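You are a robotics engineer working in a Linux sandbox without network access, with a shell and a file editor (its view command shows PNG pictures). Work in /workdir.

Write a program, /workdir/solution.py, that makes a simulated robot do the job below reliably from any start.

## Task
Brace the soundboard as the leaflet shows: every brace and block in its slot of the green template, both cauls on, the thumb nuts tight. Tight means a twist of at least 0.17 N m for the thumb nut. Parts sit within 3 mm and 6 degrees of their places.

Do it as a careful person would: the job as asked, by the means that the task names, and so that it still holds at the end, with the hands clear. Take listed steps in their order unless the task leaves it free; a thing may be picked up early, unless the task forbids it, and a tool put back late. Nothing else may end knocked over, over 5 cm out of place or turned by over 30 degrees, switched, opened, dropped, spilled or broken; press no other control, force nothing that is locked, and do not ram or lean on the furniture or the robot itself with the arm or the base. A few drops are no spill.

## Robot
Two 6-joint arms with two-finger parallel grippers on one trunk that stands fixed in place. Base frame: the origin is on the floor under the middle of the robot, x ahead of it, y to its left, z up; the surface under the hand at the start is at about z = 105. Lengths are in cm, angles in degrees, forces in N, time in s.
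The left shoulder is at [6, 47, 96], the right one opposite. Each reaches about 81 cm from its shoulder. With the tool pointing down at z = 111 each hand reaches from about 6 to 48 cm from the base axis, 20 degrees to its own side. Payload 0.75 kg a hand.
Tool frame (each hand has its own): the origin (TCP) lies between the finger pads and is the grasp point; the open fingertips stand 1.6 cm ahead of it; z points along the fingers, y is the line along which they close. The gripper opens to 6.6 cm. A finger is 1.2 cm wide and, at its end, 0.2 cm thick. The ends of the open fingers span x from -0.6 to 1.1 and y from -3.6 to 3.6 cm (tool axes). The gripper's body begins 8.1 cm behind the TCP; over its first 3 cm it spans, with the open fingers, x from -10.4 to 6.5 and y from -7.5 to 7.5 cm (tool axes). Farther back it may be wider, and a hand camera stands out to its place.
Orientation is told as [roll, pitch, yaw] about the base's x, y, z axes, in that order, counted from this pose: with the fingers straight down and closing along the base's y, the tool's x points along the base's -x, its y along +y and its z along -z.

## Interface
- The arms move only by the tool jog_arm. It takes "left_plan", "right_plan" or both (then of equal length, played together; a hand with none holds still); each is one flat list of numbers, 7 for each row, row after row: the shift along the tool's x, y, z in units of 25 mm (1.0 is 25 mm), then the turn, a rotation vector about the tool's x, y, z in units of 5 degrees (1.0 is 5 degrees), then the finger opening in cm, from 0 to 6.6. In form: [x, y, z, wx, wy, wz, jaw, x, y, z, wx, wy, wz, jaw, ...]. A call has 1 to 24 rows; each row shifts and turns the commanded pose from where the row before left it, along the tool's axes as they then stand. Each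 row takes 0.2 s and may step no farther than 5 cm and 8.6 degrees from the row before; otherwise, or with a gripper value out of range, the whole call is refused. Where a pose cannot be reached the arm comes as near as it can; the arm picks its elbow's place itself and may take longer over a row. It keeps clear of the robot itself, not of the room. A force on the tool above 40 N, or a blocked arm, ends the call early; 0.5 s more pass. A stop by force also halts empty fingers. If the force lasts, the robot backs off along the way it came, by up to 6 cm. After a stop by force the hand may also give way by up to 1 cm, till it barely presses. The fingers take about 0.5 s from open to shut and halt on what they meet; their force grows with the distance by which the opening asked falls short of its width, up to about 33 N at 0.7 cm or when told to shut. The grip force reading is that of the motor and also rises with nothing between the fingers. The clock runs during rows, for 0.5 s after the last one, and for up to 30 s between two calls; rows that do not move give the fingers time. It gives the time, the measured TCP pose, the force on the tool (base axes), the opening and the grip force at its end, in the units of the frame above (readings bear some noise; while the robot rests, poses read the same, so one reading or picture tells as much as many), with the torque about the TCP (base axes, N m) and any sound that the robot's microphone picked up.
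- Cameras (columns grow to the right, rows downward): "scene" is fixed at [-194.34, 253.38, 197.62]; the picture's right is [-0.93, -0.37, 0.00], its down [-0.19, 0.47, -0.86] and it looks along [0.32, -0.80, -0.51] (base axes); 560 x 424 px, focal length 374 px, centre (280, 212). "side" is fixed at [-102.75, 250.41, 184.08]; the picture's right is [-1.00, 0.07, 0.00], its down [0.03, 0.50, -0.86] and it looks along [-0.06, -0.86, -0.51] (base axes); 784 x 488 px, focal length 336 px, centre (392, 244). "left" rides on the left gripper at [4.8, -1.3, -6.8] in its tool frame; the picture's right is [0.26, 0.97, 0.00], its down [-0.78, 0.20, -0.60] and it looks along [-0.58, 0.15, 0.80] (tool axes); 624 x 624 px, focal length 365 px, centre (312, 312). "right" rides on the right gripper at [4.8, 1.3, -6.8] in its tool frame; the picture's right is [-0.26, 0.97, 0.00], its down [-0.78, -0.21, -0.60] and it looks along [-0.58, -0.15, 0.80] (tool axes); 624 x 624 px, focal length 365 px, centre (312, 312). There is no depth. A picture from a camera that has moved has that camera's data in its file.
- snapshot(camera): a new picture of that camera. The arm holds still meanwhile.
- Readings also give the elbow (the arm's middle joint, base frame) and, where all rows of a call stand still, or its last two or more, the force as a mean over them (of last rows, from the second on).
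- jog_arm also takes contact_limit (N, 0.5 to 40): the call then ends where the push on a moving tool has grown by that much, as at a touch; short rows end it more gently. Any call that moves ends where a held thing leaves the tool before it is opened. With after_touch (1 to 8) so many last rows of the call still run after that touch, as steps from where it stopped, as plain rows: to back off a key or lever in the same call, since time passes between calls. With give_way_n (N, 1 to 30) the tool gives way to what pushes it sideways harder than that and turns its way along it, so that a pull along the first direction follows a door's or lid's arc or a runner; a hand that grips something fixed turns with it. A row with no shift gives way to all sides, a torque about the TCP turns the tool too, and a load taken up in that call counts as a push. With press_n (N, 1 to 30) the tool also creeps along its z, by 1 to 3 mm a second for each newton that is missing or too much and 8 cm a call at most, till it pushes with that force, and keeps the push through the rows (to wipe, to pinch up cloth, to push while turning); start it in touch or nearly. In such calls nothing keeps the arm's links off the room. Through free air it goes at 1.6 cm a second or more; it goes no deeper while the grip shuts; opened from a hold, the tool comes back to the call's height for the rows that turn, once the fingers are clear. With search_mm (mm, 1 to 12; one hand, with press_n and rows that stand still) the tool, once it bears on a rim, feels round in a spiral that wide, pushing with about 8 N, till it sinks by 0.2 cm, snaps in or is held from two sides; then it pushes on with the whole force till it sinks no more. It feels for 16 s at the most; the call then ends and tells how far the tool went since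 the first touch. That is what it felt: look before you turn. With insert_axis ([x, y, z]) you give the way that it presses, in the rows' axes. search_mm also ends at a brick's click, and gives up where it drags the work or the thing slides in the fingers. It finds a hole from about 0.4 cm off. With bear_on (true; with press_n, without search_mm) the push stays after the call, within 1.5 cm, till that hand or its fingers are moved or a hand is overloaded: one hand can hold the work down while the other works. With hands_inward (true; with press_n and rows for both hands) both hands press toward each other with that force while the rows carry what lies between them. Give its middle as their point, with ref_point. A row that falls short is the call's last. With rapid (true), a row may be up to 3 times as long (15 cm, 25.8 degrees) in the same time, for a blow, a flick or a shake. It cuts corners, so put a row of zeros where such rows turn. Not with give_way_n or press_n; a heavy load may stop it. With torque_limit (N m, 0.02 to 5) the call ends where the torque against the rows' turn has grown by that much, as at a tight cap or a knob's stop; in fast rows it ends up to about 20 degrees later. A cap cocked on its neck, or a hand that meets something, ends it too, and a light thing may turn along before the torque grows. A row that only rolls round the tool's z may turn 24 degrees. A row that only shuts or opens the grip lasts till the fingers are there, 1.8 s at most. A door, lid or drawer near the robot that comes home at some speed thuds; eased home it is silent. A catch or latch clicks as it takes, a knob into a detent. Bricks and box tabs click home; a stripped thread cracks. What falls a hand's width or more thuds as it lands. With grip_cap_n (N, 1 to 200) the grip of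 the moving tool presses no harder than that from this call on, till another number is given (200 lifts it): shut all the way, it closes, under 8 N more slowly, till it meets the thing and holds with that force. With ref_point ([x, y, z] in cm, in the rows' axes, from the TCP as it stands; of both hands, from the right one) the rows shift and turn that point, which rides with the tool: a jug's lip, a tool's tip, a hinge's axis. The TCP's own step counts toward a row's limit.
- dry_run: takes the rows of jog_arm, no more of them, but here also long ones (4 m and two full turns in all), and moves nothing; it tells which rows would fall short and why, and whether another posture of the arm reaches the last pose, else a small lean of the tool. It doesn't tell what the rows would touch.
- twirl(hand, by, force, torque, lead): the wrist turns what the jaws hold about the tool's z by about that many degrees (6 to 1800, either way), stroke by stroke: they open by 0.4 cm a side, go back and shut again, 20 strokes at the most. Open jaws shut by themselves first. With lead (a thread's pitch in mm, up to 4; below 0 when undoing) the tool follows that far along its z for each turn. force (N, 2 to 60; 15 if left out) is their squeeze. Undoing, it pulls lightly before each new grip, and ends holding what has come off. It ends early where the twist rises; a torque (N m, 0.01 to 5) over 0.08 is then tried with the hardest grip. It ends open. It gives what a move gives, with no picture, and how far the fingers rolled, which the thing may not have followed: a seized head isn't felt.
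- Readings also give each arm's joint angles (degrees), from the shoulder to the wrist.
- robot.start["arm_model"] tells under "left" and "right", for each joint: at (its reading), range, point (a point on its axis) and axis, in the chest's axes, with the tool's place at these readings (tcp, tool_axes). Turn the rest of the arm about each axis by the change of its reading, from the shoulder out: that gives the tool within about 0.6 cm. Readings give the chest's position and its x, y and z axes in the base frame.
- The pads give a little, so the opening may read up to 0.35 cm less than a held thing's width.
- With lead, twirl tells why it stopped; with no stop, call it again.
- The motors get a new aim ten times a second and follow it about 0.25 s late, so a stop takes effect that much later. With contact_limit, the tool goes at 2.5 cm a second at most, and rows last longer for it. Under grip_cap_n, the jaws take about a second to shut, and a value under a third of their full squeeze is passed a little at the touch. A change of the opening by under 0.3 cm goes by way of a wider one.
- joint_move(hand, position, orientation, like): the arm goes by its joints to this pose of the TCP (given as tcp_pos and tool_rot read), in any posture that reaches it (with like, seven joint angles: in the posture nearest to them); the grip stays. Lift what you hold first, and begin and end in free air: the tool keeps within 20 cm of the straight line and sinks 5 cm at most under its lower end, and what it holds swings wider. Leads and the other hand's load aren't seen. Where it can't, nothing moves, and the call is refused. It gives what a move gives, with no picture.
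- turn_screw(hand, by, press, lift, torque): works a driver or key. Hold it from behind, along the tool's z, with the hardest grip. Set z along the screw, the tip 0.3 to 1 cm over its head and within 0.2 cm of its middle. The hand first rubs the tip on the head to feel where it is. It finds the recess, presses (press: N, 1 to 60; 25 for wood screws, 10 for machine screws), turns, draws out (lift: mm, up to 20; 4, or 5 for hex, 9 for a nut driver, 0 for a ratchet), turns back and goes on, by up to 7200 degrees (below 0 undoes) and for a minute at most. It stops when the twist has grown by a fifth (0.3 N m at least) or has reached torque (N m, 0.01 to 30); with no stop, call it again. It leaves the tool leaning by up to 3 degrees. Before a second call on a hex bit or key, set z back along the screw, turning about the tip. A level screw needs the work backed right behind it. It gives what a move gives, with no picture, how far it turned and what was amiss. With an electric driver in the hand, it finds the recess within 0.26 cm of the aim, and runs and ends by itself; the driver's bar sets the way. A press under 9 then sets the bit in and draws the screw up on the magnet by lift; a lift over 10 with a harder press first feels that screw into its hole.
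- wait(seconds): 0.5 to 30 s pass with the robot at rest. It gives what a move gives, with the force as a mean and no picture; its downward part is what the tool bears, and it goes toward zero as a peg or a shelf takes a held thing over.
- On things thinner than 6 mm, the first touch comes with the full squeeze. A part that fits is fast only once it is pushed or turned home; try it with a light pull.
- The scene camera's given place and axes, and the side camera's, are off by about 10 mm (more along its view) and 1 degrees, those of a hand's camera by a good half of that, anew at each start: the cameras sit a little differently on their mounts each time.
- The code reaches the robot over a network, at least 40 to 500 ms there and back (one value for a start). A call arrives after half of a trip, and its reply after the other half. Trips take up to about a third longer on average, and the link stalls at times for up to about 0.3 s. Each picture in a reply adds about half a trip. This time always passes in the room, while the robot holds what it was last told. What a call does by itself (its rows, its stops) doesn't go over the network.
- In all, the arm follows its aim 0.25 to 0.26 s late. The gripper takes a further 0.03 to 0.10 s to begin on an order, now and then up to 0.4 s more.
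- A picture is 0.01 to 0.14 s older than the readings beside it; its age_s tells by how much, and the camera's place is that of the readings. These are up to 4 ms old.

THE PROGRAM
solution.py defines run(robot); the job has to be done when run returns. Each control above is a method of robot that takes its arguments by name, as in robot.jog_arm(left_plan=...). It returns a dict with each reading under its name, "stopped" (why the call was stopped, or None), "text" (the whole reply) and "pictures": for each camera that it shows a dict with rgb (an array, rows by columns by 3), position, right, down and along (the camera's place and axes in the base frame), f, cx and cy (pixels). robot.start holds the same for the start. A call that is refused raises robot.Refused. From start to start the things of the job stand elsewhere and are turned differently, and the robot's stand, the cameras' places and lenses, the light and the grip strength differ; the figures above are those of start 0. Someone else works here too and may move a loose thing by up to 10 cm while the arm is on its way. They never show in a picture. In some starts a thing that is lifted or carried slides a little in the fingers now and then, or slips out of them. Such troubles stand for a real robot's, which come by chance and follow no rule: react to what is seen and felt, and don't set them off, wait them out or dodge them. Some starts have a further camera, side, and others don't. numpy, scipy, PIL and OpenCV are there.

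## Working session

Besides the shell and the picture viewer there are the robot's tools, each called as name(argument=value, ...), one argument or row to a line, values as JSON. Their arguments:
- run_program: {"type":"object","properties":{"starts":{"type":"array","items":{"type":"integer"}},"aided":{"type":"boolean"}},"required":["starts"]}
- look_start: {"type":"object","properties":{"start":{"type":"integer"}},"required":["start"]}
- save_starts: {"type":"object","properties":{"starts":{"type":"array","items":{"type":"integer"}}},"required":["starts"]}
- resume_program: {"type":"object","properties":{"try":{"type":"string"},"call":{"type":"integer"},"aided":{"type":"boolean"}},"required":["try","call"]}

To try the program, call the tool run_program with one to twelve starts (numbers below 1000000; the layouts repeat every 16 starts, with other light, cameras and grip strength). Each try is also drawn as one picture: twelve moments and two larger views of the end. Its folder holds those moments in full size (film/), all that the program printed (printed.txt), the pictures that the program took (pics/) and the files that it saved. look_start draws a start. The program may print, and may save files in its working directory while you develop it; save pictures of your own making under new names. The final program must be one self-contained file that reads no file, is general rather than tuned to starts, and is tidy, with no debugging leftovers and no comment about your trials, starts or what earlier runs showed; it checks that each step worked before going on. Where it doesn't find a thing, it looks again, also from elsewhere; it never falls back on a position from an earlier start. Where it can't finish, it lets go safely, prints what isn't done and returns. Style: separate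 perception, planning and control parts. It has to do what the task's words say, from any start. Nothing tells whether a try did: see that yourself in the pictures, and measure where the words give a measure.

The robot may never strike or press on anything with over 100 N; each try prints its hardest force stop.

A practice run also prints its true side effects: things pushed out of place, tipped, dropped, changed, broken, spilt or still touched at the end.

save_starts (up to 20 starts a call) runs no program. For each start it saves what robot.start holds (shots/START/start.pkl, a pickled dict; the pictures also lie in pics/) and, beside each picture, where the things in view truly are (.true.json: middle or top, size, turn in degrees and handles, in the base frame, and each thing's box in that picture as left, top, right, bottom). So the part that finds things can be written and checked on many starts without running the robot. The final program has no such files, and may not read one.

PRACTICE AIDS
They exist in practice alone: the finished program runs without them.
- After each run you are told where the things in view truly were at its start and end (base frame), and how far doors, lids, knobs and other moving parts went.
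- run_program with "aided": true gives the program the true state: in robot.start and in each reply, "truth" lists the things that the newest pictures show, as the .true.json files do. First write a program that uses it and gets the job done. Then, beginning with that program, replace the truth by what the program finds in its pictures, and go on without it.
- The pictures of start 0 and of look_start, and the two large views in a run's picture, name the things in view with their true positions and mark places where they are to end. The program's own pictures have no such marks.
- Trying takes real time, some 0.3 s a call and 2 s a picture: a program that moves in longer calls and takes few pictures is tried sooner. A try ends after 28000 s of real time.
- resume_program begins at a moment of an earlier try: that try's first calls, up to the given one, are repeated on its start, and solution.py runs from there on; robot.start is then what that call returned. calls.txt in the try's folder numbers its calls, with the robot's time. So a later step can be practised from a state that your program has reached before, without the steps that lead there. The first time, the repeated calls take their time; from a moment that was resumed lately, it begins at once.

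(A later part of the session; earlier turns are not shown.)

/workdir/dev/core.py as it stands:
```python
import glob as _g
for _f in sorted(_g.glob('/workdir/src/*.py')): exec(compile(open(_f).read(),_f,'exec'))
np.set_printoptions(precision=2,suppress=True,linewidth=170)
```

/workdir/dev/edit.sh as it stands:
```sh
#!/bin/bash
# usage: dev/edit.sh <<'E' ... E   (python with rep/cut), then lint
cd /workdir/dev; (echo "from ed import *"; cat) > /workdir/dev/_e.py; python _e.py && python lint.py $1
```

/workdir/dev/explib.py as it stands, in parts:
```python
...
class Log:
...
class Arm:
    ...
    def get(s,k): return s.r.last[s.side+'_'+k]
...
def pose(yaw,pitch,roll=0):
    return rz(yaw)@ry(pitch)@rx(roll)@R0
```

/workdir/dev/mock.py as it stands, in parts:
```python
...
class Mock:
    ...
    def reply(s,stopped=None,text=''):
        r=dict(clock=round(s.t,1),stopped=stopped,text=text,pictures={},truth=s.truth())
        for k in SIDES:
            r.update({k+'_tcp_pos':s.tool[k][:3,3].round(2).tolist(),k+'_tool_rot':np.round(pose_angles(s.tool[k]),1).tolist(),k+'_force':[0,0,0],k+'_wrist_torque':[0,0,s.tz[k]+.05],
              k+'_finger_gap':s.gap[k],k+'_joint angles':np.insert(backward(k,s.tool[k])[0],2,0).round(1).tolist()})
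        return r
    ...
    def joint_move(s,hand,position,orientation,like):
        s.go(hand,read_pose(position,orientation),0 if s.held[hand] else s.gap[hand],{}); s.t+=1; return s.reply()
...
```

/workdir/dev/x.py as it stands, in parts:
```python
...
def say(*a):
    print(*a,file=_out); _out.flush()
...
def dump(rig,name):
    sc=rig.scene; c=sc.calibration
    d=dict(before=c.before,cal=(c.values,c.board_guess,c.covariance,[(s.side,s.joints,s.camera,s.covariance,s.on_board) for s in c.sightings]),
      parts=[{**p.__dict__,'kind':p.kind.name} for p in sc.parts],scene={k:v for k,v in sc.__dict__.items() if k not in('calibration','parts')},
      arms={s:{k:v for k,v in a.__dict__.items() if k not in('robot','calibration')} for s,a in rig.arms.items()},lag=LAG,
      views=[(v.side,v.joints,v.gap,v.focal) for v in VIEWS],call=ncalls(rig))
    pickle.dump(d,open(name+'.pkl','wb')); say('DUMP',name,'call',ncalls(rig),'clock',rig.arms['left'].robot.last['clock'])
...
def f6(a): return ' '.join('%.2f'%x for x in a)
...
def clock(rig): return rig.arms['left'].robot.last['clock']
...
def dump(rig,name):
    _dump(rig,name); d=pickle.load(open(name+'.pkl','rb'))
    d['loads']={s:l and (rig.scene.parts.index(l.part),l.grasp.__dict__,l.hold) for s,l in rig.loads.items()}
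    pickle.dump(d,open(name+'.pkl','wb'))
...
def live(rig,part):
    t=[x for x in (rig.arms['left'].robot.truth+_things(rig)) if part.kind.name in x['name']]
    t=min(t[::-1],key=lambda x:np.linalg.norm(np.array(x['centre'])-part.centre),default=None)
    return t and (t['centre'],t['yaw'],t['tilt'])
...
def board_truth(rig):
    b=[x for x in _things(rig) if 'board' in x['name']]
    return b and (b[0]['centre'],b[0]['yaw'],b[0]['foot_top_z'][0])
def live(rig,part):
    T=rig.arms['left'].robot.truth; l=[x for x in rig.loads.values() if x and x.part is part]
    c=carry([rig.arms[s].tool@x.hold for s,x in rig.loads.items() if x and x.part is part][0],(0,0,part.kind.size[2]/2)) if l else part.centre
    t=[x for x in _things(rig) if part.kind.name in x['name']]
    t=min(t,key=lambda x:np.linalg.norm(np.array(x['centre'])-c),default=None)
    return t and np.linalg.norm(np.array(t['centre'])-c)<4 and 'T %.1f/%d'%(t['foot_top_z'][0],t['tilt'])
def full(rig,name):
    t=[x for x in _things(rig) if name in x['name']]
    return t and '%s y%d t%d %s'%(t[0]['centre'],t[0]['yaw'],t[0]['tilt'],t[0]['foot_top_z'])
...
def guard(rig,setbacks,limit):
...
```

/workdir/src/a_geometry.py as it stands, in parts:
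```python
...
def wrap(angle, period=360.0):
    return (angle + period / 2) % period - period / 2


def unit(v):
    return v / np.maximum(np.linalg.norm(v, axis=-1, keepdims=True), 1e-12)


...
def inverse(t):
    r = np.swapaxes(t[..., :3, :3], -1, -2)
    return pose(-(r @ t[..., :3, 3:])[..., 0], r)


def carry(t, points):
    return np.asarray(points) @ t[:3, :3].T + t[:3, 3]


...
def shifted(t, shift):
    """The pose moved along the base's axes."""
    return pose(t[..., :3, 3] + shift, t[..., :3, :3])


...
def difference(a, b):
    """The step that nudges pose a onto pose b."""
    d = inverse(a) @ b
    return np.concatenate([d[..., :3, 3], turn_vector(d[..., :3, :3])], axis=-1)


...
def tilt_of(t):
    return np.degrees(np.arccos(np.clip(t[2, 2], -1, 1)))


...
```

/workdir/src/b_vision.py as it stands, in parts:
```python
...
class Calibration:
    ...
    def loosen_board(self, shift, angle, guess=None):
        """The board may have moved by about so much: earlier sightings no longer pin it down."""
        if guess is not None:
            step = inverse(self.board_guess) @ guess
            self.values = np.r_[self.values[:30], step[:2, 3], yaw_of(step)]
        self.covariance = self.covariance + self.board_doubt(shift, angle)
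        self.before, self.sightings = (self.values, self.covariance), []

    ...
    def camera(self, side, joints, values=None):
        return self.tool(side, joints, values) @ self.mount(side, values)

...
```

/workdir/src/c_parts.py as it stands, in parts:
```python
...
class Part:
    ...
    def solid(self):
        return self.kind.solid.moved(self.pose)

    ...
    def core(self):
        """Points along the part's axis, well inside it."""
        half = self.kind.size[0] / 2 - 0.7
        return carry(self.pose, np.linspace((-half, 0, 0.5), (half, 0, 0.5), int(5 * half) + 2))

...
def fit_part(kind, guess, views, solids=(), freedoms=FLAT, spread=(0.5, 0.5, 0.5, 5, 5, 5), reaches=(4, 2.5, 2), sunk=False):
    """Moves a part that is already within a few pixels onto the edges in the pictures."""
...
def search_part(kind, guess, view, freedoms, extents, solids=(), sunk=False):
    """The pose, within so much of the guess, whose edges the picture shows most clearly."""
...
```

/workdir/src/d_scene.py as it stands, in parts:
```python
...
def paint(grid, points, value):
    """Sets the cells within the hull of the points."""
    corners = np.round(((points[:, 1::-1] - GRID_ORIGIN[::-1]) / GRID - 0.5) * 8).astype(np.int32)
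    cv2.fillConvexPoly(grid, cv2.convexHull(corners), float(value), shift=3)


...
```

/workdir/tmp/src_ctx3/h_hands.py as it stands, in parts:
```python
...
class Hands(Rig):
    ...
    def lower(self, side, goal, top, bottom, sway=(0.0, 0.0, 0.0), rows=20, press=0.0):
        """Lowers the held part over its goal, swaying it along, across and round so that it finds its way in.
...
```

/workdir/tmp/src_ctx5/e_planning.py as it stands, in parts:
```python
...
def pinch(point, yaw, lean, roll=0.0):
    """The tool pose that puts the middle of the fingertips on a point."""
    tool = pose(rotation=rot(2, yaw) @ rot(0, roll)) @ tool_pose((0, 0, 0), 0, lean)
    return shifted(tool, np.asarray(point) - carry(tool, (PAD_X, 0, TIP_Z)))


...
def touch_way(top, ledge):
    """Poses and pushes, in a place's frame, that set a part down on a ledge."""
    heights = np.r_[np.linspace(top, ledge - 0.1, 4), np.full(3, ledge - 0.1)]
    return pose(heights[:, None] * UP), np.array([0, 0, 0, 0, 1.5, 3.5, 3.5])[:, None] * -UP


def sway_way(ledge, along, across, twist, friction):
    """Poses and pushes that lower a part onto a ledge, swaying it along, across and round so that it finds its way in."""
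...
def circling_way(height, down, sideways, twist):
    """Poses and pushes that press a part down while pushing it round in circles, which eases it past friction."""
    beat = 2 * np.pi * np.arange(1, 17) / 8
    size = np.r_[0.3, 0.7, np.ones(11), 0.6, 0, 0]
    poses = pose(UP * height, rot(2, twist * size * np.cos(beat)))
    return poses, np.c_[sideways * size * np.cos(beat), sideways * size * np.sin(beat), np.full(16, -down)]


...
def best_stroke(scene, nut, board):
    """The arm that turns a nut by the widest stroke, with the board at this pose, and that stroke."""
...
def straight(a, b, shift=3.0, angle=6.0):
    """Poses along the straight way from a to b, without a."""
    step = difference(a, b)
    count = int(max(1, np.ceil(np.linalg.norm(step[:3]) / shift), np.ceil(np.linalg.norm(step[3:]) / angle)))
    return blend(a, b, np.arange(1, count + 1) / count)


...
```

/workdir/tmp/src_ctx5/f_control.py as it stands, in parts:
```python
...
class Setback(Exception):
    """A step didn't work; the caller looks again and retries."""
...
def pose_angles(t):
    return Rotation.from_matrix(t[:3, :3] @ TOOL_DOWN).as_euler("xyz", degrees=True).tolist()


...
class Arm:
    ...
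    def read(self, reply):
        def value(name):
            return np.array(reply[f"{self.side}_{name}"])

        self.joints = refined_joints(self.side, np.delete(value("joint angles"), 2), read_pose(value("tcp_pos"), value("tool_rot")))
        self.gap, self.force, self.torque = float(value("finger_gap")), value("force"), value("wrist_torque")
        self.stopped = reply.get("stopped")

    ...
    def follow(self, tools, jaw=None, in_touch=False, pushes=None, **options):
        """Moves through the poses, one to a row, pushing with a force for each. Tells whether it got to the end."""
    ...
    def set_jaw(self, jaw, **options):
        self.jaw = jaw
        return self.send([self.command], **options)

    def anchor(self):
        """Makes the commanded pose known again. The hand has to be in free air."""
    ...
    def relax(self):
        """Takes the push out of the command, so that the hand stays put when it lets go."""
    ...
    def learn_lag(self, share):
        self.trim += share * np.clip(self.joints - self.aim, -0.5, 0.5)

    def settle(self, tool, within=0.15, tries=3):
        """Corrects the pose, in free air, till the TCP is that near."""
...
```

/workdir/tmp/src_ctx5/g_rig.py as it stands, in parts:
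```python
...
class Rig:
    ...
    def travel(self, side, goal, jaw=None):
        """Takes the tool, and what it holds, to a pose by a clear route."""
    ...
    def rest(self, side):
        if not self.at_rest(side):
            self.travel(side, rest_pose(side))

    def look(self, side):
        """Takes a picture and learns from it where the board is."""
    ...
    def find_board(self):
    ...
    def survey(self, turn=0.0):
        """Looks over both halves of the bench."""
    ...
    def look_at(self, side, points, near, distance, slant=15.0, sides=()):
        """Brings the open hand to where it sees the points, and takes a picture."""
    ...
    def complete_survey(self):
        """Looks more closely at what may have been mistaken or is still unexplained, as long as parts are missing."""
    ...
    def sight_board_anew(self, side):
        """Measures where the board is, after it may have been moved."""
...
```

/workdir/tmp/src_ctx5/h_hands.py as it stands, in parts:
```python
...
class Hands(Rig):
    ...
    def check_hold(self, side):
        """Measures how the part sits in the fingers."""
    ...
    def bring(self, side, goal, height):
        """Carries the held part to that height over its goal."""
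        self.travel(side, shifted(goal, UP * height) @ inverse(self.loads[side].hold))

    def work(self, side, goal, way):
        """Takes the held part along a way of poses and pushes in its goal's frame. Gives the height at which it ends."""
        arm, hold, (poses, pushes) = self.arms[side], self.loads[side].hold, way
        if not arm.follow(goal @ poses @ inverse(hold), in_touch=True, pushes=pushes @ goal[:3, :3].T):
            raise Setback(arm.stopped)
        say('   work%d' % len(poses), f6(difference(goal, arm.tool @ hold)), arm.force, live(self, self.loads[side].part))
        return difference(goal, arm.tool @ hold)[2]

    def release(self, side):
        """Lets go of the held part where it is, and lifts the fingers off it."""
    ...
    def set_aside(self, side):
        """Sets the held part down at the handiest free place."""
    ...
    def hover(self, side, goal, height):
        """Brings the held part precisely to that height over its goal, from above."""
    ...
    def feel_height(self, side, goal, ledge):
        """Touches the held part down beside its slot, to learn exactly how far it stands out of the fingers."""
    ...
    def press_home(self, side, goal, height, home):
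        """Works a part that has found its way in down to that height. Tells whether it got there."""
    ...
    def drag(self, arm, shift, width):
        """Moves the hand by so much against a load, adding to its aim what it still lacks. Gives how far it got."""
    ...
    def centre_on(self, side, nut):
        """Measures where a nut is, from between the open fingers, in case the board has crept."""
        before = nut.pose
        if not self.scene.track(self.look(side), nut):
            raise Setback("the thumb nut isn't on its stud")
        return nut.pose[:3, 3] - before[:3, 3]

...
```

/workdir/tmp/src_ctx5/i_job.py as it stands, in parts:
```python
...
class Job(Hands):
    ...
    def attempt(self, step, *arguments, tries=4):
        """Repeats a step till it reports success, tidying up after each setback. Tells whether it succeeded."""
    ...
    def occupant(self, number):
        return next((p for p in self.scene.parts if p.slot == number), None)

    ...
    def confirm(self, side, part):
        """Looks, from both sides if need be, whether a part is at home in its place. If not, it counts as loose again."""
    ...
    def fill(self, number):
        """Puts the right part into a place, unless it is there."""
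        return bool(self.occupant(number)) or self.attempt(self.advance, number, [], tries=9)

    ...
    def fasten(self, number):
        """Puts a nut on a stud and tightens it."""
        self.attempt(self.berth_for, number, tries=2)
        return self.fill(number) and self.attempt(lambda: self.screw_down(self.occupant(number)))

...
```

```bash
cd /workdir && dev/edit.sh <<'E'
cut('e','''def sway_way(''','''def circling_way(''','''def sway_way(ledge, top, along, across, twist, sink):
    """Poses and pushes that lower a part onto a ledge, swaying it along, across and round so that it finds its way in.

    They begin that far over the ledge. From the depth of sink on, the part is pushed instead of being aimed lower.
    """
    depth = np.r_[np.arange(-top, 0.4, 0.0225), 0.55, 0.6, 0.6]
    rows = np.arange(1, len(depth) + 1)[:, None]
    swing = np.sin(2 * np.pi * rows / (9, 4, 6.5)) * np.clip((len(depth) - 2 - rows) / 4, 0, 1)
    down = ARM_STIFFNESS * np.maximum(depth - sink, 0)
    poses = pose(np.c_[swing[:, :2] * (along, across), ledge - np.minimum(depth, sink)], rot(2, twist * swing[:, 2]))
    return poses, np.c_[0.4 * np.minimum(down, 2)[:, None] * swing[:, :2], -down]


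''')
rep('e','''(2.5, 3.7), 0.05)''','''(2.5, NUT_OPENING), 0.05)''')
rep('e','''CARRY_COST = 3.0
''','''CARRY_COST = 3.0
NUT_GAP, NUT_OPENING = 2.38, 4.0
''')
rep('e','''@ pinch((0, 0, 1.0), 0, lean) @''','''@ pinch((0, 0, 1.05), 0, lean) @''')
rep('e','''        spots = [(u, 0.3 if kind is CAUL else 0.55, yaw) for u in offsets for yaw in (0, 180)
                 if not kind.notch or abs(u - kind.notch) > 1.9]''','''        spots = [(u, 0.3 if kind is CAUL else 0.55, yaw) for u in offsets for yaw in (0, 180)
                 if not kind.notch or abs(u - kind.notch) > 1.9]
    balance = kind.notch * (kind is UPPER_CROSS)''')
rep('e','''    balance = kind.notch * (kind is UPPER_CROSS)
    grasps = []''','''    first_touch = kind.notch if kind is UPPER_CROSS else 0
    grasps = []''')
rep('e','''+ (u / 4) ** 2 +''','''+ ((u - first_touch) / 4) ** 2 +''')
rep('c','''    tight: bool = False
''','''    turned: float = 0.0             # how far a nut has been screwed on
    tight: bool = False
''')
rep('d','''    def misfit_in_place(''','''    def track_nut(self, view, nut):
        """Refines the place of a nut on its stud; along the line of sight it is kept near its height."""
        found = search_part(NUT, nut.pose, view, (0, 1, 2), (0.5, 0.5, 0.4))
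        fit = fit_part(NUT, found, [view], (), (0, 1, 2), (0.3,) * 6)
        say('  tracknut', fit and (f6(fit.pose[:3, 3] - nut.pose[:3, 3]), '%.2f' % fit.agreement))
        if not fit or fit.agreement < 0.45:
            return False
        step, sight = fit.pose[:3, 3] - nut.pose[:3, 3], unit(fit.pose[:3, 3] - view.camera[:3, 3])
        weighted = sight * (1, 1, 4)
        nut.pose = shifted(nut.pose, step - sight * (weighted @ step) / (weighted @ sight))
        return True

    def misfit_in_place(''')

# control
rep('f','''    def follow(self, tools, jaw=None, in_touch=False, pushes=None, **options):
        """Moves through the poses, one to a row, pushing with a force for each. Tells whether it got to the end."""
        self.jaw = self.jaw if jaw is None else jaw
        self.aim = self.aim if in_touch else self.joints
        commands = []
''','''    def follow(self, tools, jaw=None, jaw_first=False, in_touch=False, pushes=None, **options):
        """Moves through the poses, one to a row, pushing with a force for each. Tells whether it got to the end."""
        self.jaw = self.jaw if jaw is None else jaw
        self.aim = self.aim if in_touch else self.joints
        commands = [self.command] if jaw_first else []
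''')
rep('f','''            if self.stopped or "out of reach" in reply["text"] or "press_n" in options:''','''            if self.stopped or "out of reach" in reply["text"]:''')
rep('f','''            self.read(self.robot.joint_move(hand=self.side, position=command[:3, 3].tolist(), orientation=pose_angles(command),
                                            like=np.insert(self.joints, 2, 0).tolist()))
            self.command, self.command_known = command, True
''','''            try:
                self.read(self.robot.joint_move(hand=self.side, position=command[:3, 3].tolist(),
                                                orientation=pose_angles(command), like=np.insert(self.joints, 2, 0).tolist()))
                self.command, self.command_known = command, True
            except self.robot.Refused:
                self.command_known = False
''')
rep('f','''            self.learn_lag(0.7)
''','''            self.learn_lag(0.5)
''')

# hands
cut('h','''NUT_GAP, NUT_OPENING =''','''class Hands''','''MESHES = ((0.3, 0.3, 0.4), (0.4, 0.4, 1.0), (0.2, 0.2, 1.6), (0.55, 0.55, 0.8))
NUT_TURN = 2180.0       # about so far a nut turns from the top of its thread to the caul
SNUG, TIGHT = 0.22, 0.42     # twists as read, in N m: more than a free nut gives, and ample


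''')
cut('h','''        say('   work%d' % len(poses)''','''    def release(''','''        say('   work%d' % len(poses), f6(difference(goal, arm.tool @ hold)), arm.force, live(self, self.loads[side].part))
        return self.offset(side, goal)[2]

    def offset(self, side, goal):
        """Where the held part is, in its goal's frame."""
        return (inverse(goal) @ self.arms[side].tool @ self.loads[side].hold)[:3, 3]

''')
cut('h','''    def hover(''','''    def feel_height(''','''    def hover(self, side, goal, height):
        """Brings the held part to that height over its goal, from above."""
        arm, held = self.arms[side], inverse(self.loads[side].hold)
        for _ in range(3):
            arm.follow([shifted(goal, UP * (height + h)) @ held for h in (0.5, 0.6, 0.4, 0.2, 0)])
            arm.learn_lag(0.3)
            say('   hover', f6(self.offset(side, goal) - height * UP))
            if np.linalg.norm(self.offset(side, goal) - height * UP) < 0.42:
                break

''')
cut('h','''    def seat(''','''    def drag(''','''    def mesh(self, side, goal):
        """Sways the upper cross brace on through the lower one and into its slot.

        It is not lifted again, as it would take the lower one along.
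        """
        offset, stalls = self.offset(side, goal), 0
        while offset[2] > 0.05 and stalls < (2 if offset[2] < 0.22 else 8):
            aim = goal @ pose(np.clip(-offset, -0.4, 0.4) * (1, 1, 0) * bool(stalls))
            say('   mesh', MESHES[stalls % len(MESHES)], f6(offset))
            height = self.work(side, aim, sway_way(offset[2], 0.15, *MESHES[stalls % len(MESHES)], 0.1))
            stalls = 0 if height < offset[2] - 0.15 else stalls + 1
            offset = self.offset(side, goal)

    def seat(self, side, place):
        """Fits the held part into a place, given in the board's frame. Tells whether it felt it go in."""
        kind = self.loads[side].part.kind
        ledge, slotted = LEDGES.get(kind, SLOT_DEPTH), kind.family in ("brace", "block")
        home = 0.05 if slotted else 0.2 + NUT_RUN * (kind is NUT)
        for sway in SWAYS[kind.family]:
            self.bring(side, self.scene.board @ place, ledge + 1.2)
            self.check_hold(side)
            goal = self.scene.board @ place
            self.scene.loosen_board(0.05, 0.12)
            if ledge == SLOT_DEPTH:
                self.feel_height(side, goal)
            for sink in (0.6, 0.1, 0.6):
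                self.hover(side, goal, ledge + 0.45)
                say('   sway', sway, sink)
                height = self.work(side, goal, sway_way(ledge, 0.3, *sway, sink))
                if height > ledge - (0.12 if ledge == SLOT_DEPTH else 0.3):
                    continue
                if kind is UPPER_CROSS:
                    self.mesh(side, goal)
                    return True
                if height < home - 0.05 or self.press_home(side, goal, height, home):
                    return True
                break
        return False

''')
cut('h','''    def feel_height(''','''    def press_home(''','''    def feel_height(self, side, goal):
        """Touches the held part down beside its slot, to learn exactly how far it stands out of the fingers."""
        load = self.loads[side]
        aside = goal @ pose((0.6 * bool(load.part.kind.notch), 0.6, SLOT_DEPTH))
        self.arms[side].follow([shifted(aside, 0.9 * UP) @ inverse(load.hold)])
        error = self.work(side, aside, touch_way(0.6))
        if abs(error) < 0.4:
            load.hold = shifted(load.hold, -error * load.hold[:3, 2])

''')
rep('h','touch_way(0.9, 0.0)','touch_way(0.9)')
rep('e','''def touch_way(top, ledge):
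    """Poses and pushes, in a place's frame, that set a part down on a ledge."""
    heights = np.r_[np.linspace(top, ledge - 0.1, 4), np.full(3, ledge - 0.1)]''','''def touch_way(top):
    """Poses and pushes, in a place's frame, that set a part down there from that height."""
    heights = np.r_[np.linspace(top, -0.1, 4), np.full(3, -0.1)]''')
rep('h','''        side, handle, grasp = plan
''','''        side, handle, grasp = plan
        paint(self.scene.bare, carry(self.scene.board, BOARD_SOLID.corners), 1)
''')
cut('h','''    def centre_on(''',None,'''    def centre_on(self, side, nut):
        """Measures where a nut is, from between the open fingers, in case the board has crept."""
        if not self.scene.track_nut(self.look(side), nut):
            raise Setback("the thumb nut isn't on its stud")

    def grip_nut(self, arm, tools):
        """Opens the hand, swings it back along a stroke and shuts it on the nut."""
        at = np.linalg.norm(difference(arm.tool, tools)[:, 3:], axis=1).argmin()
        if not arm.follow([*tools[at:2:-4], tools[1], tools[0], tools[0]], NUT_OPENING, jaw_first=True, rapid=True):
            raise Setback(arm.stopped)
        arm.anchor()
        if np.linalg.norm(difference(arm.tool, tools[0])[:3]) > 0.3:
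            arm.follow([tools[0]])
            arm.settle(tools[0], 0.3, 2)
        miss = carry(arm.tool, (PAD_X, 0, 1.1)) - carry(tools[0], (PAD_X, 0, 1.1))
        arm.set_jaw(0.0)
        say('   grip', f6(miss), arm.gap)
        if abs(arm.gap - NUT_GAP) > 0.25:
            raise Setback("the fingers missed the thumb nut")

    def spin_nut(self, arm, nut, sweep):
        """Turns the gripped nut by up to so much. Tells whether it ran freely."""
        quick = tilt_of(arm.tool) > 168 and nut.turned + sweep < NUT_TURN - 150
        angles = np.linspace(0, sweep, int(sweep / (20 if quick else 8)) + 2)[1:]
        arm.follow(turned_about(arm.tool, nut.centre, angles), torque_limit=0.15 if quick else 0.1, rapid=bool(quick))
        return not arm.stopped and arm.torque[2] < SNUG

    def prove_tight(self, arm, nut, sweep):
        """Turns the gripped nut on in small steps. Tells whether the twist rose to that of a tight nut, and held."""
        twists = []
        for tool in turned_about(arm.tool, nut.centre, np.arange(4, min(sweep, 48) + 1, 4)):
            if not arm.follow([tool], in_touch=bool(twists)):
                raise Setback(arm.stopped)
            twists.append(arm.torque[2])
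            if twists[-1] > TIGHT or (len(twists) > 2 and twists[-3] > SNUG and np.mean(twists[-3:]) > SNUG):
                say('   proof', f6(twists), 'ok')
                return True
        say('   proof', f6(twists))
        return False

    def screw_down(self, nut):
        """Turns a nut that sits on its stud, stroke by stroke, till it is tight. Tells whether it is."""
        side, stroke = best_stroke(self.scene, nut.slot, self.scene.board)
        if len(stroke) < 5:
            raise Setback("no room to turn the thumb nut")
        arm, seat = self.use(side), (self.scene.board @ PLACES[nut.slot][1])[:3, 3]
        stroke, middle, sweep = shifted(stroke, -seat), len(stroke) // 2, 5 * len(stroke) - 5
        nut.pose = self.scene.board @ nut_place(nut.slot, nut.turned)
        say(' screw', nut.slot, side, sweep, 'lean %.0f' % (180 - tilt_of(stroke[0])), 't', clock(self))
        self.travel(side, shifted(stroke[middle], nut.pose[:3, 3] + 2.5 * UP), NUT_OPENING)
        self.centre_on(side, nut)
        arm.follow([shifted(stroke[middle], nut.pose[:3, 3] + h * UP) for h in (1.6, 0.8, 0)])
        free, nut.tight = nut.turned < NUT_TURN, False
        for count in range(1, int(1.6 * NUT_TURN / sweep) + 6):
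            self.grip_nut(arm, shifted(stroke, nut.pose[:3, 3]))
            gripped, before = arm.tool, nut_place(nut.slot, nut.turned)
            if free:
                free = self.spin_nut(arm, nut, sweep)
            else:
                nut.tight = self.prove_tight(arm, nut, sweep)
                free = arm.torque[2] < 0.7 * SNUG
            nut.turned += (20 - yaw_of(arm.tool @ inverse(gripped))) % 360 - 20
            nut.pose = nut.pose @ inverse(before) @ nut_place(nut.slot, nut.turned)
            say('  stroke %.0f' % nut.turned, free, arm.torque[2], arm.gap, live(self, nut), board_truth(self))
            if nut.tight or not free or count % 5 == 0:
                arm.relax()
                arm.set_jaw(NUT_OPENING)
                arm.anchor()
                if nut.tight:
                    break
                self.scene.loosen_board(0.1, 0.3)
                self.centre_on(side, nut)
        arm.follow(straight(arm.tool, shifted(arm.tool, 3 * UP), 1.0), NUT_OPENING, jaw_first=True)
        nut.pose = self.scene.board @ nut_place(nut.slot, NUT_TURN if nut.tight else nut.turned)
        self.scene.loosen_board(0.3, 1.0)
        self.sight_board_anew(side)
        return nut.tight
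''')
rep('h','''NUT_RUN = 0.53
''','')
rep('h','''NUT_TURN = 2180.0       # about so far a nut turns from the top of its thread to the caul
''','')
rep('a','''def template_outline(step=1.5):''','''NUT_RUN, NUT_TURN = 0.53, 2180.0    # how far a nut sinks, and about how far it turns, from the top of its thread to the caul


def nut_place(number, turned):
    return shifted(PLACES[number][1], UP * NUT_RUN * np.clip(1 - turned / NUT_TURN, 0, 1))


def template_outline(step=1.5):''')
rep('a','''def yaw_of(t):''','''def turned_about(t, point, angles):
    """The pose turned clockwise about the vertical through a point."""
    return pose(point, rot(2, -np.asarray(angles))) @ shifted(t, -point)


def yaw_of(t):''')
rep('a','''def wrap(angle, period=360.0):
    return (angle + period / 2) % period - period / 2


''','')

# job
rep('i','''            except Setback as setback:
                say('SETBACK', setback, clock(self))
''','''            except (Setback, ValueError, cv2.error) as setback:
                say('SETBACK', repr(setback), clock(self), '' if isinstance(setback, Setback) else __import__('traceback').format_exc())
''')
rep('i','''        part.slot, part.pose = number, shifted(self.scene.board @ place, UP * NUT_RUN * (part.kind is NUT))
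''','''        part.slot, part.turned = number, 0.0
        part.pose = self.scene.board @ (nut_place(number, 0) if part.kind is NUT else place)
''')
cut('i','''    def fasten(''',None,'''    def fasten(self, number):
        """Puts a nut on a stud, unless one is there, and tightens it."""
        self.attempt(self.berth_for, number, tries=2)
        return self.fill(number) and self.attempt(lambda: self.screw_down(self.occupant(number)))

    def fasten_all(self):
        """Tightens the nuts, the near ones first. Tightening one end of a caul may slacken the other, which is tried again."""
        queue = sorted(NUT_PLACES, key=lambda n: PLACES[n][1][0, 3])
        for _ in range(10):
            number = queue.pop(0)
            before = self.occupant(number).turned if self.occupant(number) else 0
            if self.fasten(number) and self.occupant(number).turned > before + 60:
                mate = next(n for n in NUT_PLACES if n != number and PLACES[n][1][1, 3] == PLACES[number][1][1, 3])
                queue += [mate] * (mate not in queue)
            dump(self, 'n%d' % _)
            if not queue:
                break

    def review(self, numbers):
        """Looks once more at parts that are in their places; those that have come out count as loose again."""
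        parts = [p for p in map(self.occupant, numbers) if p and p.kind is not LOWER_CROSS]
        for side in SIDES:
            own = [p for p in parts if (PLACES[p.slot][1][1, 3] > -5) == (side == "left")]
            parts = [p for p in parts if p not in own]
            view = own and self.look_at(side, np.vstack([p.solid.corners for p in own]), None, 26, 30)
            for part in own:
                if self.scene.misfit_in_place([view], part) > 0.22:
                    self.confirm(side, part)
        return True

    def fill_all(self, numbers):
        """Fills places in their order, then checks them all. Tells whether all are filled."""
        for _ in range(3):
            for number in numbers:
                if not self.occupant(number):
                    if not self.fill(number):
                        return False
                    dump(self, 'p%d' % number)
            self.attempt(self.review, numbers)
            if all(map(self.occupant, numbers)):
                return True
        return False

    def take_stock(self):
        if min(self.scene.counts[side, "board"] for side in SIDES) < 2:
            self.find_board()
        self.survey()
        self.complete_survey()
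        return True

    def brace(self):
        """Does the job, step by step."""
        if self.attempt(self.take_stock):
            dump(self, 'survey')
            self.attempt(self.draw_board)
            dump(self, 'drawn')
            self.assemble()

    def assemble(self):
        if self.fill_all(SLOT_PLACES) and self.fill_all(CAUL_PLACES):
            self.fasten_all()
        self.attempt(self.return_board)

    def clear_hands(self):
        """Sets down what the hands still hold and draws them back."""
        for side in SIDES:
            if self.loads[side]:
                self.set_aside(side)
            self.rest(side)
        return True

    def undone(self):
        """What is left to do, in words."""
        left = [f"a {kind.name} isn't in its place" for n, (kind, _) in enumerate(PLACES) if not self.occupant(n)]
        left += ["a thumb nut isn't tight" for p in self.scene.parts if p.placed and p.kind is NUT and not p.tight]
        if self.scene.home is not None and np.linalg.norm(difference(self.scene.home, self.scene.board)[:3]) > 4.5:
            left.append("the board isn't back in its place")
        return left


def run(robot):
    job = Job(robot)
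    try:
        job.brace()
    except Setback as setback:
        print("Stopped:", setback)
    try:
        job.attempt(job.clear_hands)
    except Setback as setback:
        print("The hands couldn't be drawn back:", setback)
    print("Not done: " + "; ".join(job.undone()) if job.undone() else "The soundboard is braced.")
''')
rep('i','''        if not lost:
            self.scene.loosen_board''','''        if not lost and self.scene.home is not None:
            self.scene.loosen_board''')
E
cat > solution.py <<'E'
import sys; sys.path.insert(0,'/workdir/dev')
exec(open('/workdir/dev/core.py').read()); exec(open('/workdir/dev/x.py').read())
_run=run; _Job=Job
def run(robot):
    global Job
    r=Log(robot); rig=_Job(r); guard(rig,9,2600); Job=lambda r: rig
    try: _run(r)
    except Abort as e: say('FATAL',e); dump(rig,'fail'); print('FATAL',e)
    print('end',clock(rig),len([p for p in rig.scene.parts if p.placed]),sum(p.tight for p in rig.scene.parts))
E
python dev/lint.py u; sed -n 1,25p dev/explib.py
```

```text
ok
unused ['at', 'misfit', 'edges', 'edges', 'seen', 'misfit', 'circle', 'misfit', 'footprint', 'value']
ok
import numpy as np, pickle, time
from kin import *
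class Log:
    def __init__(s,robot):
        s.n=0; s.r=robot; s.Refused=robot.Refused; s.start=robot.start; s.last=robot.start; s.f=open('log.pkl','wb'); s.put('start',{},robot.start); s.t0=time.time()
    def put(s,n,k,a):
        b=dict(a); b.pop('text',None) if n=='snapshot' else None
        b['pictures']={c:{x:y for x,y in p.items() if x!='rgb'} for c,p in a.get('pictures',{}).items()}
        pickle.dump((n,k,b),s.f); s.f.flush()
    def __getattr__(s,n):
        def f(**k):
            s.n+=1; a=getattr(s.r,n)(**k); s.put(n,k,a)
            if 'clock' in a: s.last=a
            if n=='snapshot': s.truth=a.get('truth') or []
            return a
        return f
class Arm:
    def __init__(s,robot,side):
        s.r=robot; s.side=side; s.jaw=6.6; s.sync()
    def get(s,k): return s.r.last[s.side+'_'+k]
    def sync(s): s.p=np.array(s.get('tcp_pos')); s.R=rpy(s.get('tool_rot'))
    def rows(s,p,R,jaw=None,step=2.5,ang=6):
        if jaw is not None: s.jaw=jaw
        rv=Rot.from_matrix(s.R.T@R).as_rotvec(degrees=True)
        n=int(max(1,np.ceil(np.linalg.norm(p-s.p)/step),np.ceil(np.linalg.norm(rv)/ang)))
```

```bash
cd /workdir && (python dev/mock.py 0 2>&1 | tail -5 &  python dev/mock.py 6 move2 slip5 2>&1 | tail -5; wait); grep -E "SETBACK|FATAL|SURPRISE|screw|proof" tmp/mock0/notes.txt | head -30; echo; grep -E "SETBACK|FATAL|SURPRISE" tmp/mock6/notes.txt | head
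```

```text
The soundboard is braced.
end 1644.1 19 4
mock 0 217s real clock 1644 unplaced [] nuts [2202, 2202, 2202, 2201] board [-2.9  0. ] []
FATAL too many setbacks
end 1091.7 2 0
mock 6 333s real clock 1092 unplaced ['long tone bar', 'short tone bar', 'shoulder bar', 'short brace', 'finger brace', 'short brace', 'neck block', 'tail block', 'caul', 'caul', 'thumb nut', 'thumb nut', 'thumb nut', 'finger brace', 'short brace', 'short brace', 'thumb nut'] nuts [0, 0, 0, 0] board [-5.3 -0. ] []
 screw 15 left 280 lean 0 t 861.8
   proof 0.25 0.33 0.41 ok
 screw 17 right 280 lean 0 t 997.5
   proof 0.24 0.32 0.40 ok
 screw 16 left 90 lean 40 t 1134.4
   proof 0.34 0.42 0.50 ok
 screw 18 right 80 lean 35 t 1368.0
   proof 0.31 0.39 0.47 ok
 screw 15 left 280 lean 0 t 1580.5
   proof 0.49 ok
 screw 17 right 280 lean 0 t 1602.5
   proof 0.48 ok

SETBACK Lost("the upper cross brace isn't where it was") 183.1 
SETBACK Setback('the held thing left the tool') 346.9 
SETBACK Setback('no long tone bar is in reach') 517.7 
SETBACK Setback('no long tone bar is in reach') 600.3 
SETBACK Setback('no long tone bar is in reach') 682.9 
SETBACK Setback('no long tone bar is in reach') 765.7 
SETBACK Setback('no long tone bar is in reach') 843.5 
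SETBACK Setback('no long tone bar is in reach') 923.7 
SETBACK Setback('no long tone bar is in reach') 1008.9 
SETBACK Setback('no long tone bar is in reach') 1091.7 
```

```bash
cd /workdir && sed -i 's/guard(rig,9,2600)/guard(rig,5,2100)/' solution.py && python dev/lint.py
```

```text
ok
```

run_program(
  starts=[32,35,39,41],
  aided=true,
)

```text
start 32: the program ran to its end; ended at 988 s after 418 calls; force stops 0; side effects: none; picture: runs/030_start32/film.png
truly, at the start (base frame, cm): lower cross brace middle [47.8, 35.2, 80.8], turned -3.0 degrees; upper cross brace middle [48.3, 38.6, 80.8], turned -1.0 degrees; long tone bar middle [45.5, 61.2, 80.6], turned -46.0 degrees; short tone bar middle [50.5, 47.2, 80.6], turned -120.0 degrees; shoulder bar middle [70.7, 51.8, 80.8], turned -65.0 degrees; finger brace middle [33.4, 32.3, 80.6], turned 0.0 degrees; finger brace middle [41.9, 46.2, 80.6], turned -20.0 degrees; short brace middle [51.3, 31.6, 80.6], turned -9.0 degrees; neck block middle [56.5, -46.7, 83.0], turned -179.0 degrees; tail block middle [40.1, -46.1, 83.2], turned -122.0 degrees; walnut caul middle [51.1, -19.4, 80.7], turned 4.0 degrees; walnut caul middle [47.9, -28.0, 80.7], turned 1.0 degrees; thumb nut middle [49.3, -41.4, 80.7], turned -39.0 degrees; thumb nut middle [74.8, -27.2, 80.7], turned -55.0 degrees; thumb nut middle [68.3, -27.1, 80.7], turned -145.0 degrees; thumb nut middle [78.9, -34.6, 80.7], turned 43.0 degrees
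truly, at the end (base frame, cm): lower cross brace middle [42.7, 7.2, 83.1], turned -45.0 degrees; upper cross brace middle [46.2, 6.5, 84.1], turned -130.0 degrees; long tone bar middle [45.5, 61.2, 80.6], turned -46.0 degrees; short tone bar middle [50.5, 47.2, 80.6], turned -120.0 degrees; shoulder bar middle [70.7, 51.8, 80.8], turned -65.0 degrees; finger brace middle [33.4, 32.3, 80.6], turned 0.0 degrees; short brace middle [62.1, -40.6, 80.6], turned -129.0 degrees; short brace middle [51.3, 31.6, 80.6], turned -9.0 degrees; short brace middle [43.7, -35.3, 80.6], turned -48.0 degrees; neck block middle [56.5, -46.7, 83.0], turned -179.0 degrees; tail block middle [40.1, -46.1, 83.2], turned -122.0 degrees; walnut caul middle [51.1, -19.4, 80.7], turned 4.0 degrees; walnut caul middle [47.9, -28.0, 80.7], turned 1.0 degrees; thumb nut middle [49.3, -41.4, 80.7], turned -39.0 degrees; thumb nut middle [74.8, -27.2, 80.7], turned -55.0 degrees; thumb nut middle [68.3, -27.1, 80.7], turned -145.0 degrees
FATAL too many setbacks
end 986.9 1 0

start 35: the program ran to its end; ended at 561 s after 268 calls; force stops 0; side effects: br tone short is still touched; picture: runs/030_start35/film.png
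truly, at the start (base frame, cm): lower cross brace middle [48.0, 20.3, 80.8], turned -3.0 degrees; upper cross brace middle [47.4, 24.8, 80.8], turned -1.0 degrees; long tone bar middle [62.3, 39.7, 80.6], turned 174.0 degrees; short tone bar middle [72.4, 29.3, 80.6], turned -57.0 degrees; shoulder bar middle [48.7, 40.2, 80.8], turned -89.0 degrees; short brace middle [40.5, 37.7, 80.6], turned -155.0 degrees; short brace middle [42.8, -52.8, 80.6], turned -12.0 degrees; finger brace middle [33.6, 40.9, 80.6], turned -36.0 degrees; short brace middle [31.4, 20.6, 80.6], turned 88.0 degrees; short brace middle [72.1, -36.7, 80.6], turned -44.0 degrees; neck block middle [32.5, -47.1, 83.0], turned 73.0 degrees; tail block middle [65.4, -49.1, 83.2], turned 148.0 degrees; walnut caul middle [51.3, -36.5, 80.7], turned 2.0 degrees; walnut caul middle [49.5, -40.8, 80.7], turned 0.0 degrees; thumb nut middle [68.9, -58.4, 80.7], turned 111.0 degrees; thumb nut middle [54.3, -46.9, 80.7], turned -35.0 degrees
truly, at the end (base frame, cm): lower cross brace middle [42.1, -7.2, 83.1], turned -46.0 degrees; upper cross brace middle [46.0, -8.0, 83.1], turned -136.0 degrees; long tone bar middle [43.3, 1.3, 82.9], turned 158.0 degrees; short tone bar middle [46.8, 4.2, 91.4], turned -23.0 degrees; shoulder bar middle [48.7, 40.2, 80.8], turned -89.0 degrees; short brace middle [42.8, -52.8, 80.6], turned -12.0 degrees; short brace middle [72.1, -36.7, 80.6], turned -44.0 degrees; neck block middle [32.5, -47.1, 83.0], turned 73.0 degrees; tail block middle [65.4, -49.1, 83.2], turned 148.0 degrees; walnut caul middle [51.3, -36.5, 80.7], turned 2.0 degrees; walnut caul middle [49.5, -40.8, 80.7], turned 0.0 degrees; thumb nut middle [42.2, -56.9, 80.7], turned 122.0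 degrees; thumb nut middle [75.0, -52.1, 80.7], turned 94.0 degrees; thumb nut middle [68.9, -58.4, 80.7], turned 111.0 degrees; thumb nut middle [54.3, -46.9, 80.7], turned -35.0 degrees; bracing board middle [44.4, -8.0, 83.3], turned -91.0 degrees
FATAL too many setbacks
end 561.4 3 0

start 39: the program ran to its end; ended at 2119 s after 1002 calls; force stops 0; side effects: none; picture: runs/030_start39/film.png
truly, at the start (base frame, cm): lower cross brace middle [55.6, 28.8, 80.8], turned 1.0 degrees; upper cross brace middle [72.3, 49.9, 80.8], turned -14.0 degrees; long tone bar middle [46.0, 46.0, 80.6], turned 54.0 degrees; short tone bar middle [44.4, 34.0, 80.6], turned -6.0 degrees; shoulder bar middle [48.5, 37.5, 80.8], turned 0.0 degrees; finger brace middle [75.5, 41.5, 80.6], turned 174.0 degrees; short brace middle [65.4, 33.1, 80.6], turned 22.0 degrees; short brace middle [64.1, -47.9, 80.6], turned 71.0 degrees; finger brace middle [57.2, 57.1, 80.6], turned -2.0 degrees; neck block middle [73.6, -27.2, 83.0], turned -148.0 degrees; tail block middle [35.6, -32.2, 83.2], turned 166.0 degrees; walnut caul middle [52.2, -24.3, 80.7], turned -1.0 degrees; walnut caul middle [54.4, -35.4, 80.7], turned 3.0 degrees; thumb nut middle [46.2, -43.0, 80.7], turned -21.0 degrees; bracing board middle [55.0, 2.0, 83.3], turned -90.0 degrees
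truly, at the end (base frame, cm): lower cross brace middle [45.8, 9.0, 83.1], turned -49.0 degrees; upper cross brace middle [49.6, 8.1, 83.1], turned -139.0 degrees; long tone bar middle [47.3, 17.5, 83.0], turned -25.0 degrees; short tone bar middle [51.1, 20.7, 83.0], turned -25.0 degrees; shoulder bar middle [47.1, -5.5, 83.1], turned 176.0 degrees; finger brace middle [41.6, 7.1, 82.9], turned 41.0 degrees; short brace middle [57.4, 10.2, 83.0], turned -49.0 degrees; finger brace middle [54.3, 6.2, 83.0], turned -49.0 degrees; short brace middle [52.3, -2.7, 82.9], turned -94.0 degrees; neck block middle [46.8, -9.6, 85.3], turned -94.0 degrees; tail block middle [49.2, 26.5, 85.6], turned -94.0 degrees; walnut caul middle [47.0, -5.6, 84.6], turned 176.0 degrees; walnut caul middle [47.8, 6.8, 84.6], turned -4.0 degrees; thumb nut middle [58.3, -46.0, 80.7], turned 100.0 degrees; thumb nut middle [54.1, -55.3, 80.7], turned -4.0 degrees
FATAL clock
end 2118.4 17 2

start 41: the program ran to its end; ended at 2119 s after 962 calls; force stops 0; side effects: none; picture: runs/030_start41/film.png
truly, at the start (base frame, cm): lower cross brace middle [48.7, 33.9, 80.8], turned 0.0 degrees; upper cross brace middle [56.0, 58.0, 80.8], turned -29.0 degrees; long tone bar middle [40.1, 46.1, 80.6], turned -1.0 degrees; short tone bar middle [41.0, 57.0, 80.6], turned -90.0 degrees; shoulder bar middle [46.9, 41.9, 80.8], turned -8.0 degrees; finger brace middle [64.1, 38.4, 80.6], turned 163.0 degrees; short brace middle [64.5, 47.7, 80.6], turned -78.0 degrees; finger brace middle [34.2, 50.9, 80.6], turned -162.0 degrees; short brace middle [70.3, 45.1, 80.6], turned 58.0 degrees; short brace middle [58.8, -48.1, 80.6], turned -151.0 degrees; neck block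 middle [40.0, -35.6, 83.0], turned -94.0 degrees; tail block middle [56.7, -34.2, 83.2], turned 152.0 degrees; walnut caul middle [48.2, -20.4, 80.7], turned -3.0 degrees; walnut caul middle [44.6, -26.5, 80.7], turned 5.0 degrees; bracing board middle [50.0, 7.0, 83.3], turned -90.0 degrees
truly, at the end (base frame, cm): lower cross brace middle [43.6, 6.7, 83.1], turned -45.0 degrees; upper cross brace middle [47.5, 6.0, 83.1], turned -135.0 degrees; long tone bar middle [44.4, 15.2, 82.9], turned -21.0 degrees; short tone bar middle [48.0, 18.7, 82.9], turned 159.0 degrees; shoulder bar middle [45.8, -7.8, 83.1], turned 0.0 degrees; finger brace middle [39.5, 4.5, 82.9], turned 45.0 degrees; short brace middle [55.0, 8.6, 82.9], turned -45.0 degrees; finger brace middle [52.2, 4.4, 82.9], turned 135.0 degrees; short brace middle [50.8, -4.6, 82.9], turned 90.0 degrees; neck block middle [45.8, -11.8, 85.3], turned -90.0 degrees; tail block middle [45.9, 24.3, 85.5], turned -90.0 degrees; walnut caul middle [45.8, 4.3, 84.6], turned 0.0 degrees; walnut caul middle [45.7, -7.7, 84.6], turned 0.0 degrees; thumb nut middle [59.7, 4.3, 86.0], turned 80.0 degrees; bracing board middle [45.9, 5.9, 83.3], turned -90.0 degrees; leaflet middle [77.9, 7.0, 93.3], turned -90.0 degrees
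FATAL clock
end 2118.5 19 4
```

```bash
cd /workdir; for s in 32 35 39 41; do echo "== $s"; grep -E "SETBACK|FATAL|SURPRISE|screw|proof|STOP|SHORT|DUMP (p|n)" runs/030_start$s/notes.txt | sed -e 's/DUMP //; s/ call / c/; s/ clock / t/' | cut -c1-130 | awk '/^[pn][0-9]/{printf "%s; ",$0; next} {print}' | head -40; done
```

```text
== 32
p0 c80 t170.0; SETBACK Lost("the upper cross brace isn't where it was") 545.1 
SETBACK Setback('no upper cross brace is in reach') 691.9 
SETBACK Setback('no upper cross brace is in reach') 761.6 
SETBACK Setback('no upper cross brace is in reach') 839.5 
SETBACK Setback('no upper cross brace is in reach') 908.2 
SETBACK Setback('no upper cross brace is in reach') 986.9 
FATAL too many setbacks
== 35
p0 c82 t148.0; p1 c122 t230.2; SETBACK Setback("the long tone bar didn't go into its place") 360.7 
p2 c204 t403.9; SETBACK Setback("the short tone bar didn't go into its place") 557.7 
SETBACK Setback('no room to set the short tone bar down') 559.3 
SETBACK Setback('no room to set the short tone bar down') 561.4 
SETBACK Setback('no room to set the short tone bar down') 561.4 
SETBACK Setback('no room to set the short tone bar down') 561.4 
FATAL too many setbacks
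== 39
p0 c79 t142.6; p1 c115 t219.5; p2 c136 t259.9; p3 c157 t295.6; p4 c194 t364.9; p5 c217 t410.6; p6 c253 t476.1; p7 c285 t548.6; p8 c306 t588.6; p9 c332 t640.6; p10 c352 t676.9; p11 c388 t752.6; p12 c427 t835.1; p13 c456 t894.2; SETBACK Setback("the caul didn't go into its place") 1040.5 
SETBACK Setback("the caul didn't go into its place") 1201.8 
SETBACK Setback("the caul didn't go into its place") 1364.0 
SETBACK Setback("the caul didn't go into its place") 1526.8 
p14 c730 t1602.4;  screw 15 left 280 lean 0 t 1663.3
STOP left stopped in row 10 (left hand): the torque grew by the amount asked; the commanded pose is now the measured one
   proof 0.21 0.15 0.16 0.29 0.38 0.45 ok
n0 c806 t1773.3;  screw 17 right 280 lean 0 t 1811.8
STOP right stopped in row 7 (right hand): the torque grew by the amount asked; the commanded pose is now the measured one
   proof 0.18 0.15 0.20 0.23 0.26 0.34 ok
n1 c874 t1922.9; STOP left stopped in row 3 (left hand): the arm was blocked; the commanded pose is now the measured one
STOP left stopped in row 3 (left hand): the arm was blocked; the commanded pose is now the measured one
STOP left stopped in row 3 (left hand): the arm was blocked; the commanded pose is now the measured one
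STOP left stopped in row 3 (left hand): the arm was blocked; the commanded pose is now the measured one
STOP left stopped in row 3 (left hand): the arm was blocked; the commanded pose is now the measured one
STOP left stopped in row 3 (left hand): the arm was blocked; the commanded pose is now the measured one
STOP left stopped in row 3 (left hand): the arm was blocked; the commanded pose is now the measured one
FATAL clock
== 41
p0 c78 t157.3; p1 c105 t230.4; SETBACK Lost("the long tone bar isn't where it was") 239.5 
p2 c135 t289.0; p3 c156 t333.0; p4 c183 t392.8; p5 c205 t438.8; p6 c225 t480.4; p7 c247 t524.9; p8 c271 t583.5; p9 c303 t662.2; p10 c367 t786.6; p11 c388 t828.5; p12 c424 t906.4; p13 c454 t969.2; p14 c476 t1019.6;  screw 15 left 280 lean 0 t 1091.5
STOP left stopped in row 21 (left hand): the torque grew by the amount asked; the commanded pose is now the measured one
   proof 0.25 0.29 0.38 ok
n0 c555 t1227.4;  screw 17 right 280 lean 0 t 1267.5
STOP right stopped in row 3 (right hand): the torque grew by the amount asked; the commanded pose is now the measured one
   proof 0.14 0.13 0.21 0.22 0.29 0.33 0.38 ok
n1 c628 t1394.7;  screw 16 left 90 lean 40 t 1455.8
STOP left stopped in row 7 (left hand): the torque grew by the amount asked; the commanded pose is now the measured one
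   proof 0.42 0.44 ok
n2 c774 t1726.4;  screw 18 right 90 lean 35 t 1766.9
STOP right stopped in row 2 (right hand): the torque grew by the amount asked; the commanded pose is now the measured one
   proof 0.31 0.33 0.36 ok
n3 c915 t2026.6;  screw 15 left 280 lean 0 t 2032.7
   proof 0.12 0.29 0.39 0.44 ok
n4 c930 t2056.4;  screw 17 right 280 lean 0 t 2061.8
   proof 0.31 0.29 0.20 ok
n5 c944 t2084.2; STOP left stopped in row 3 (left hand): the arm was blocked (hand on something outside); the commanded pose is now the measured on
FATAL clock
```

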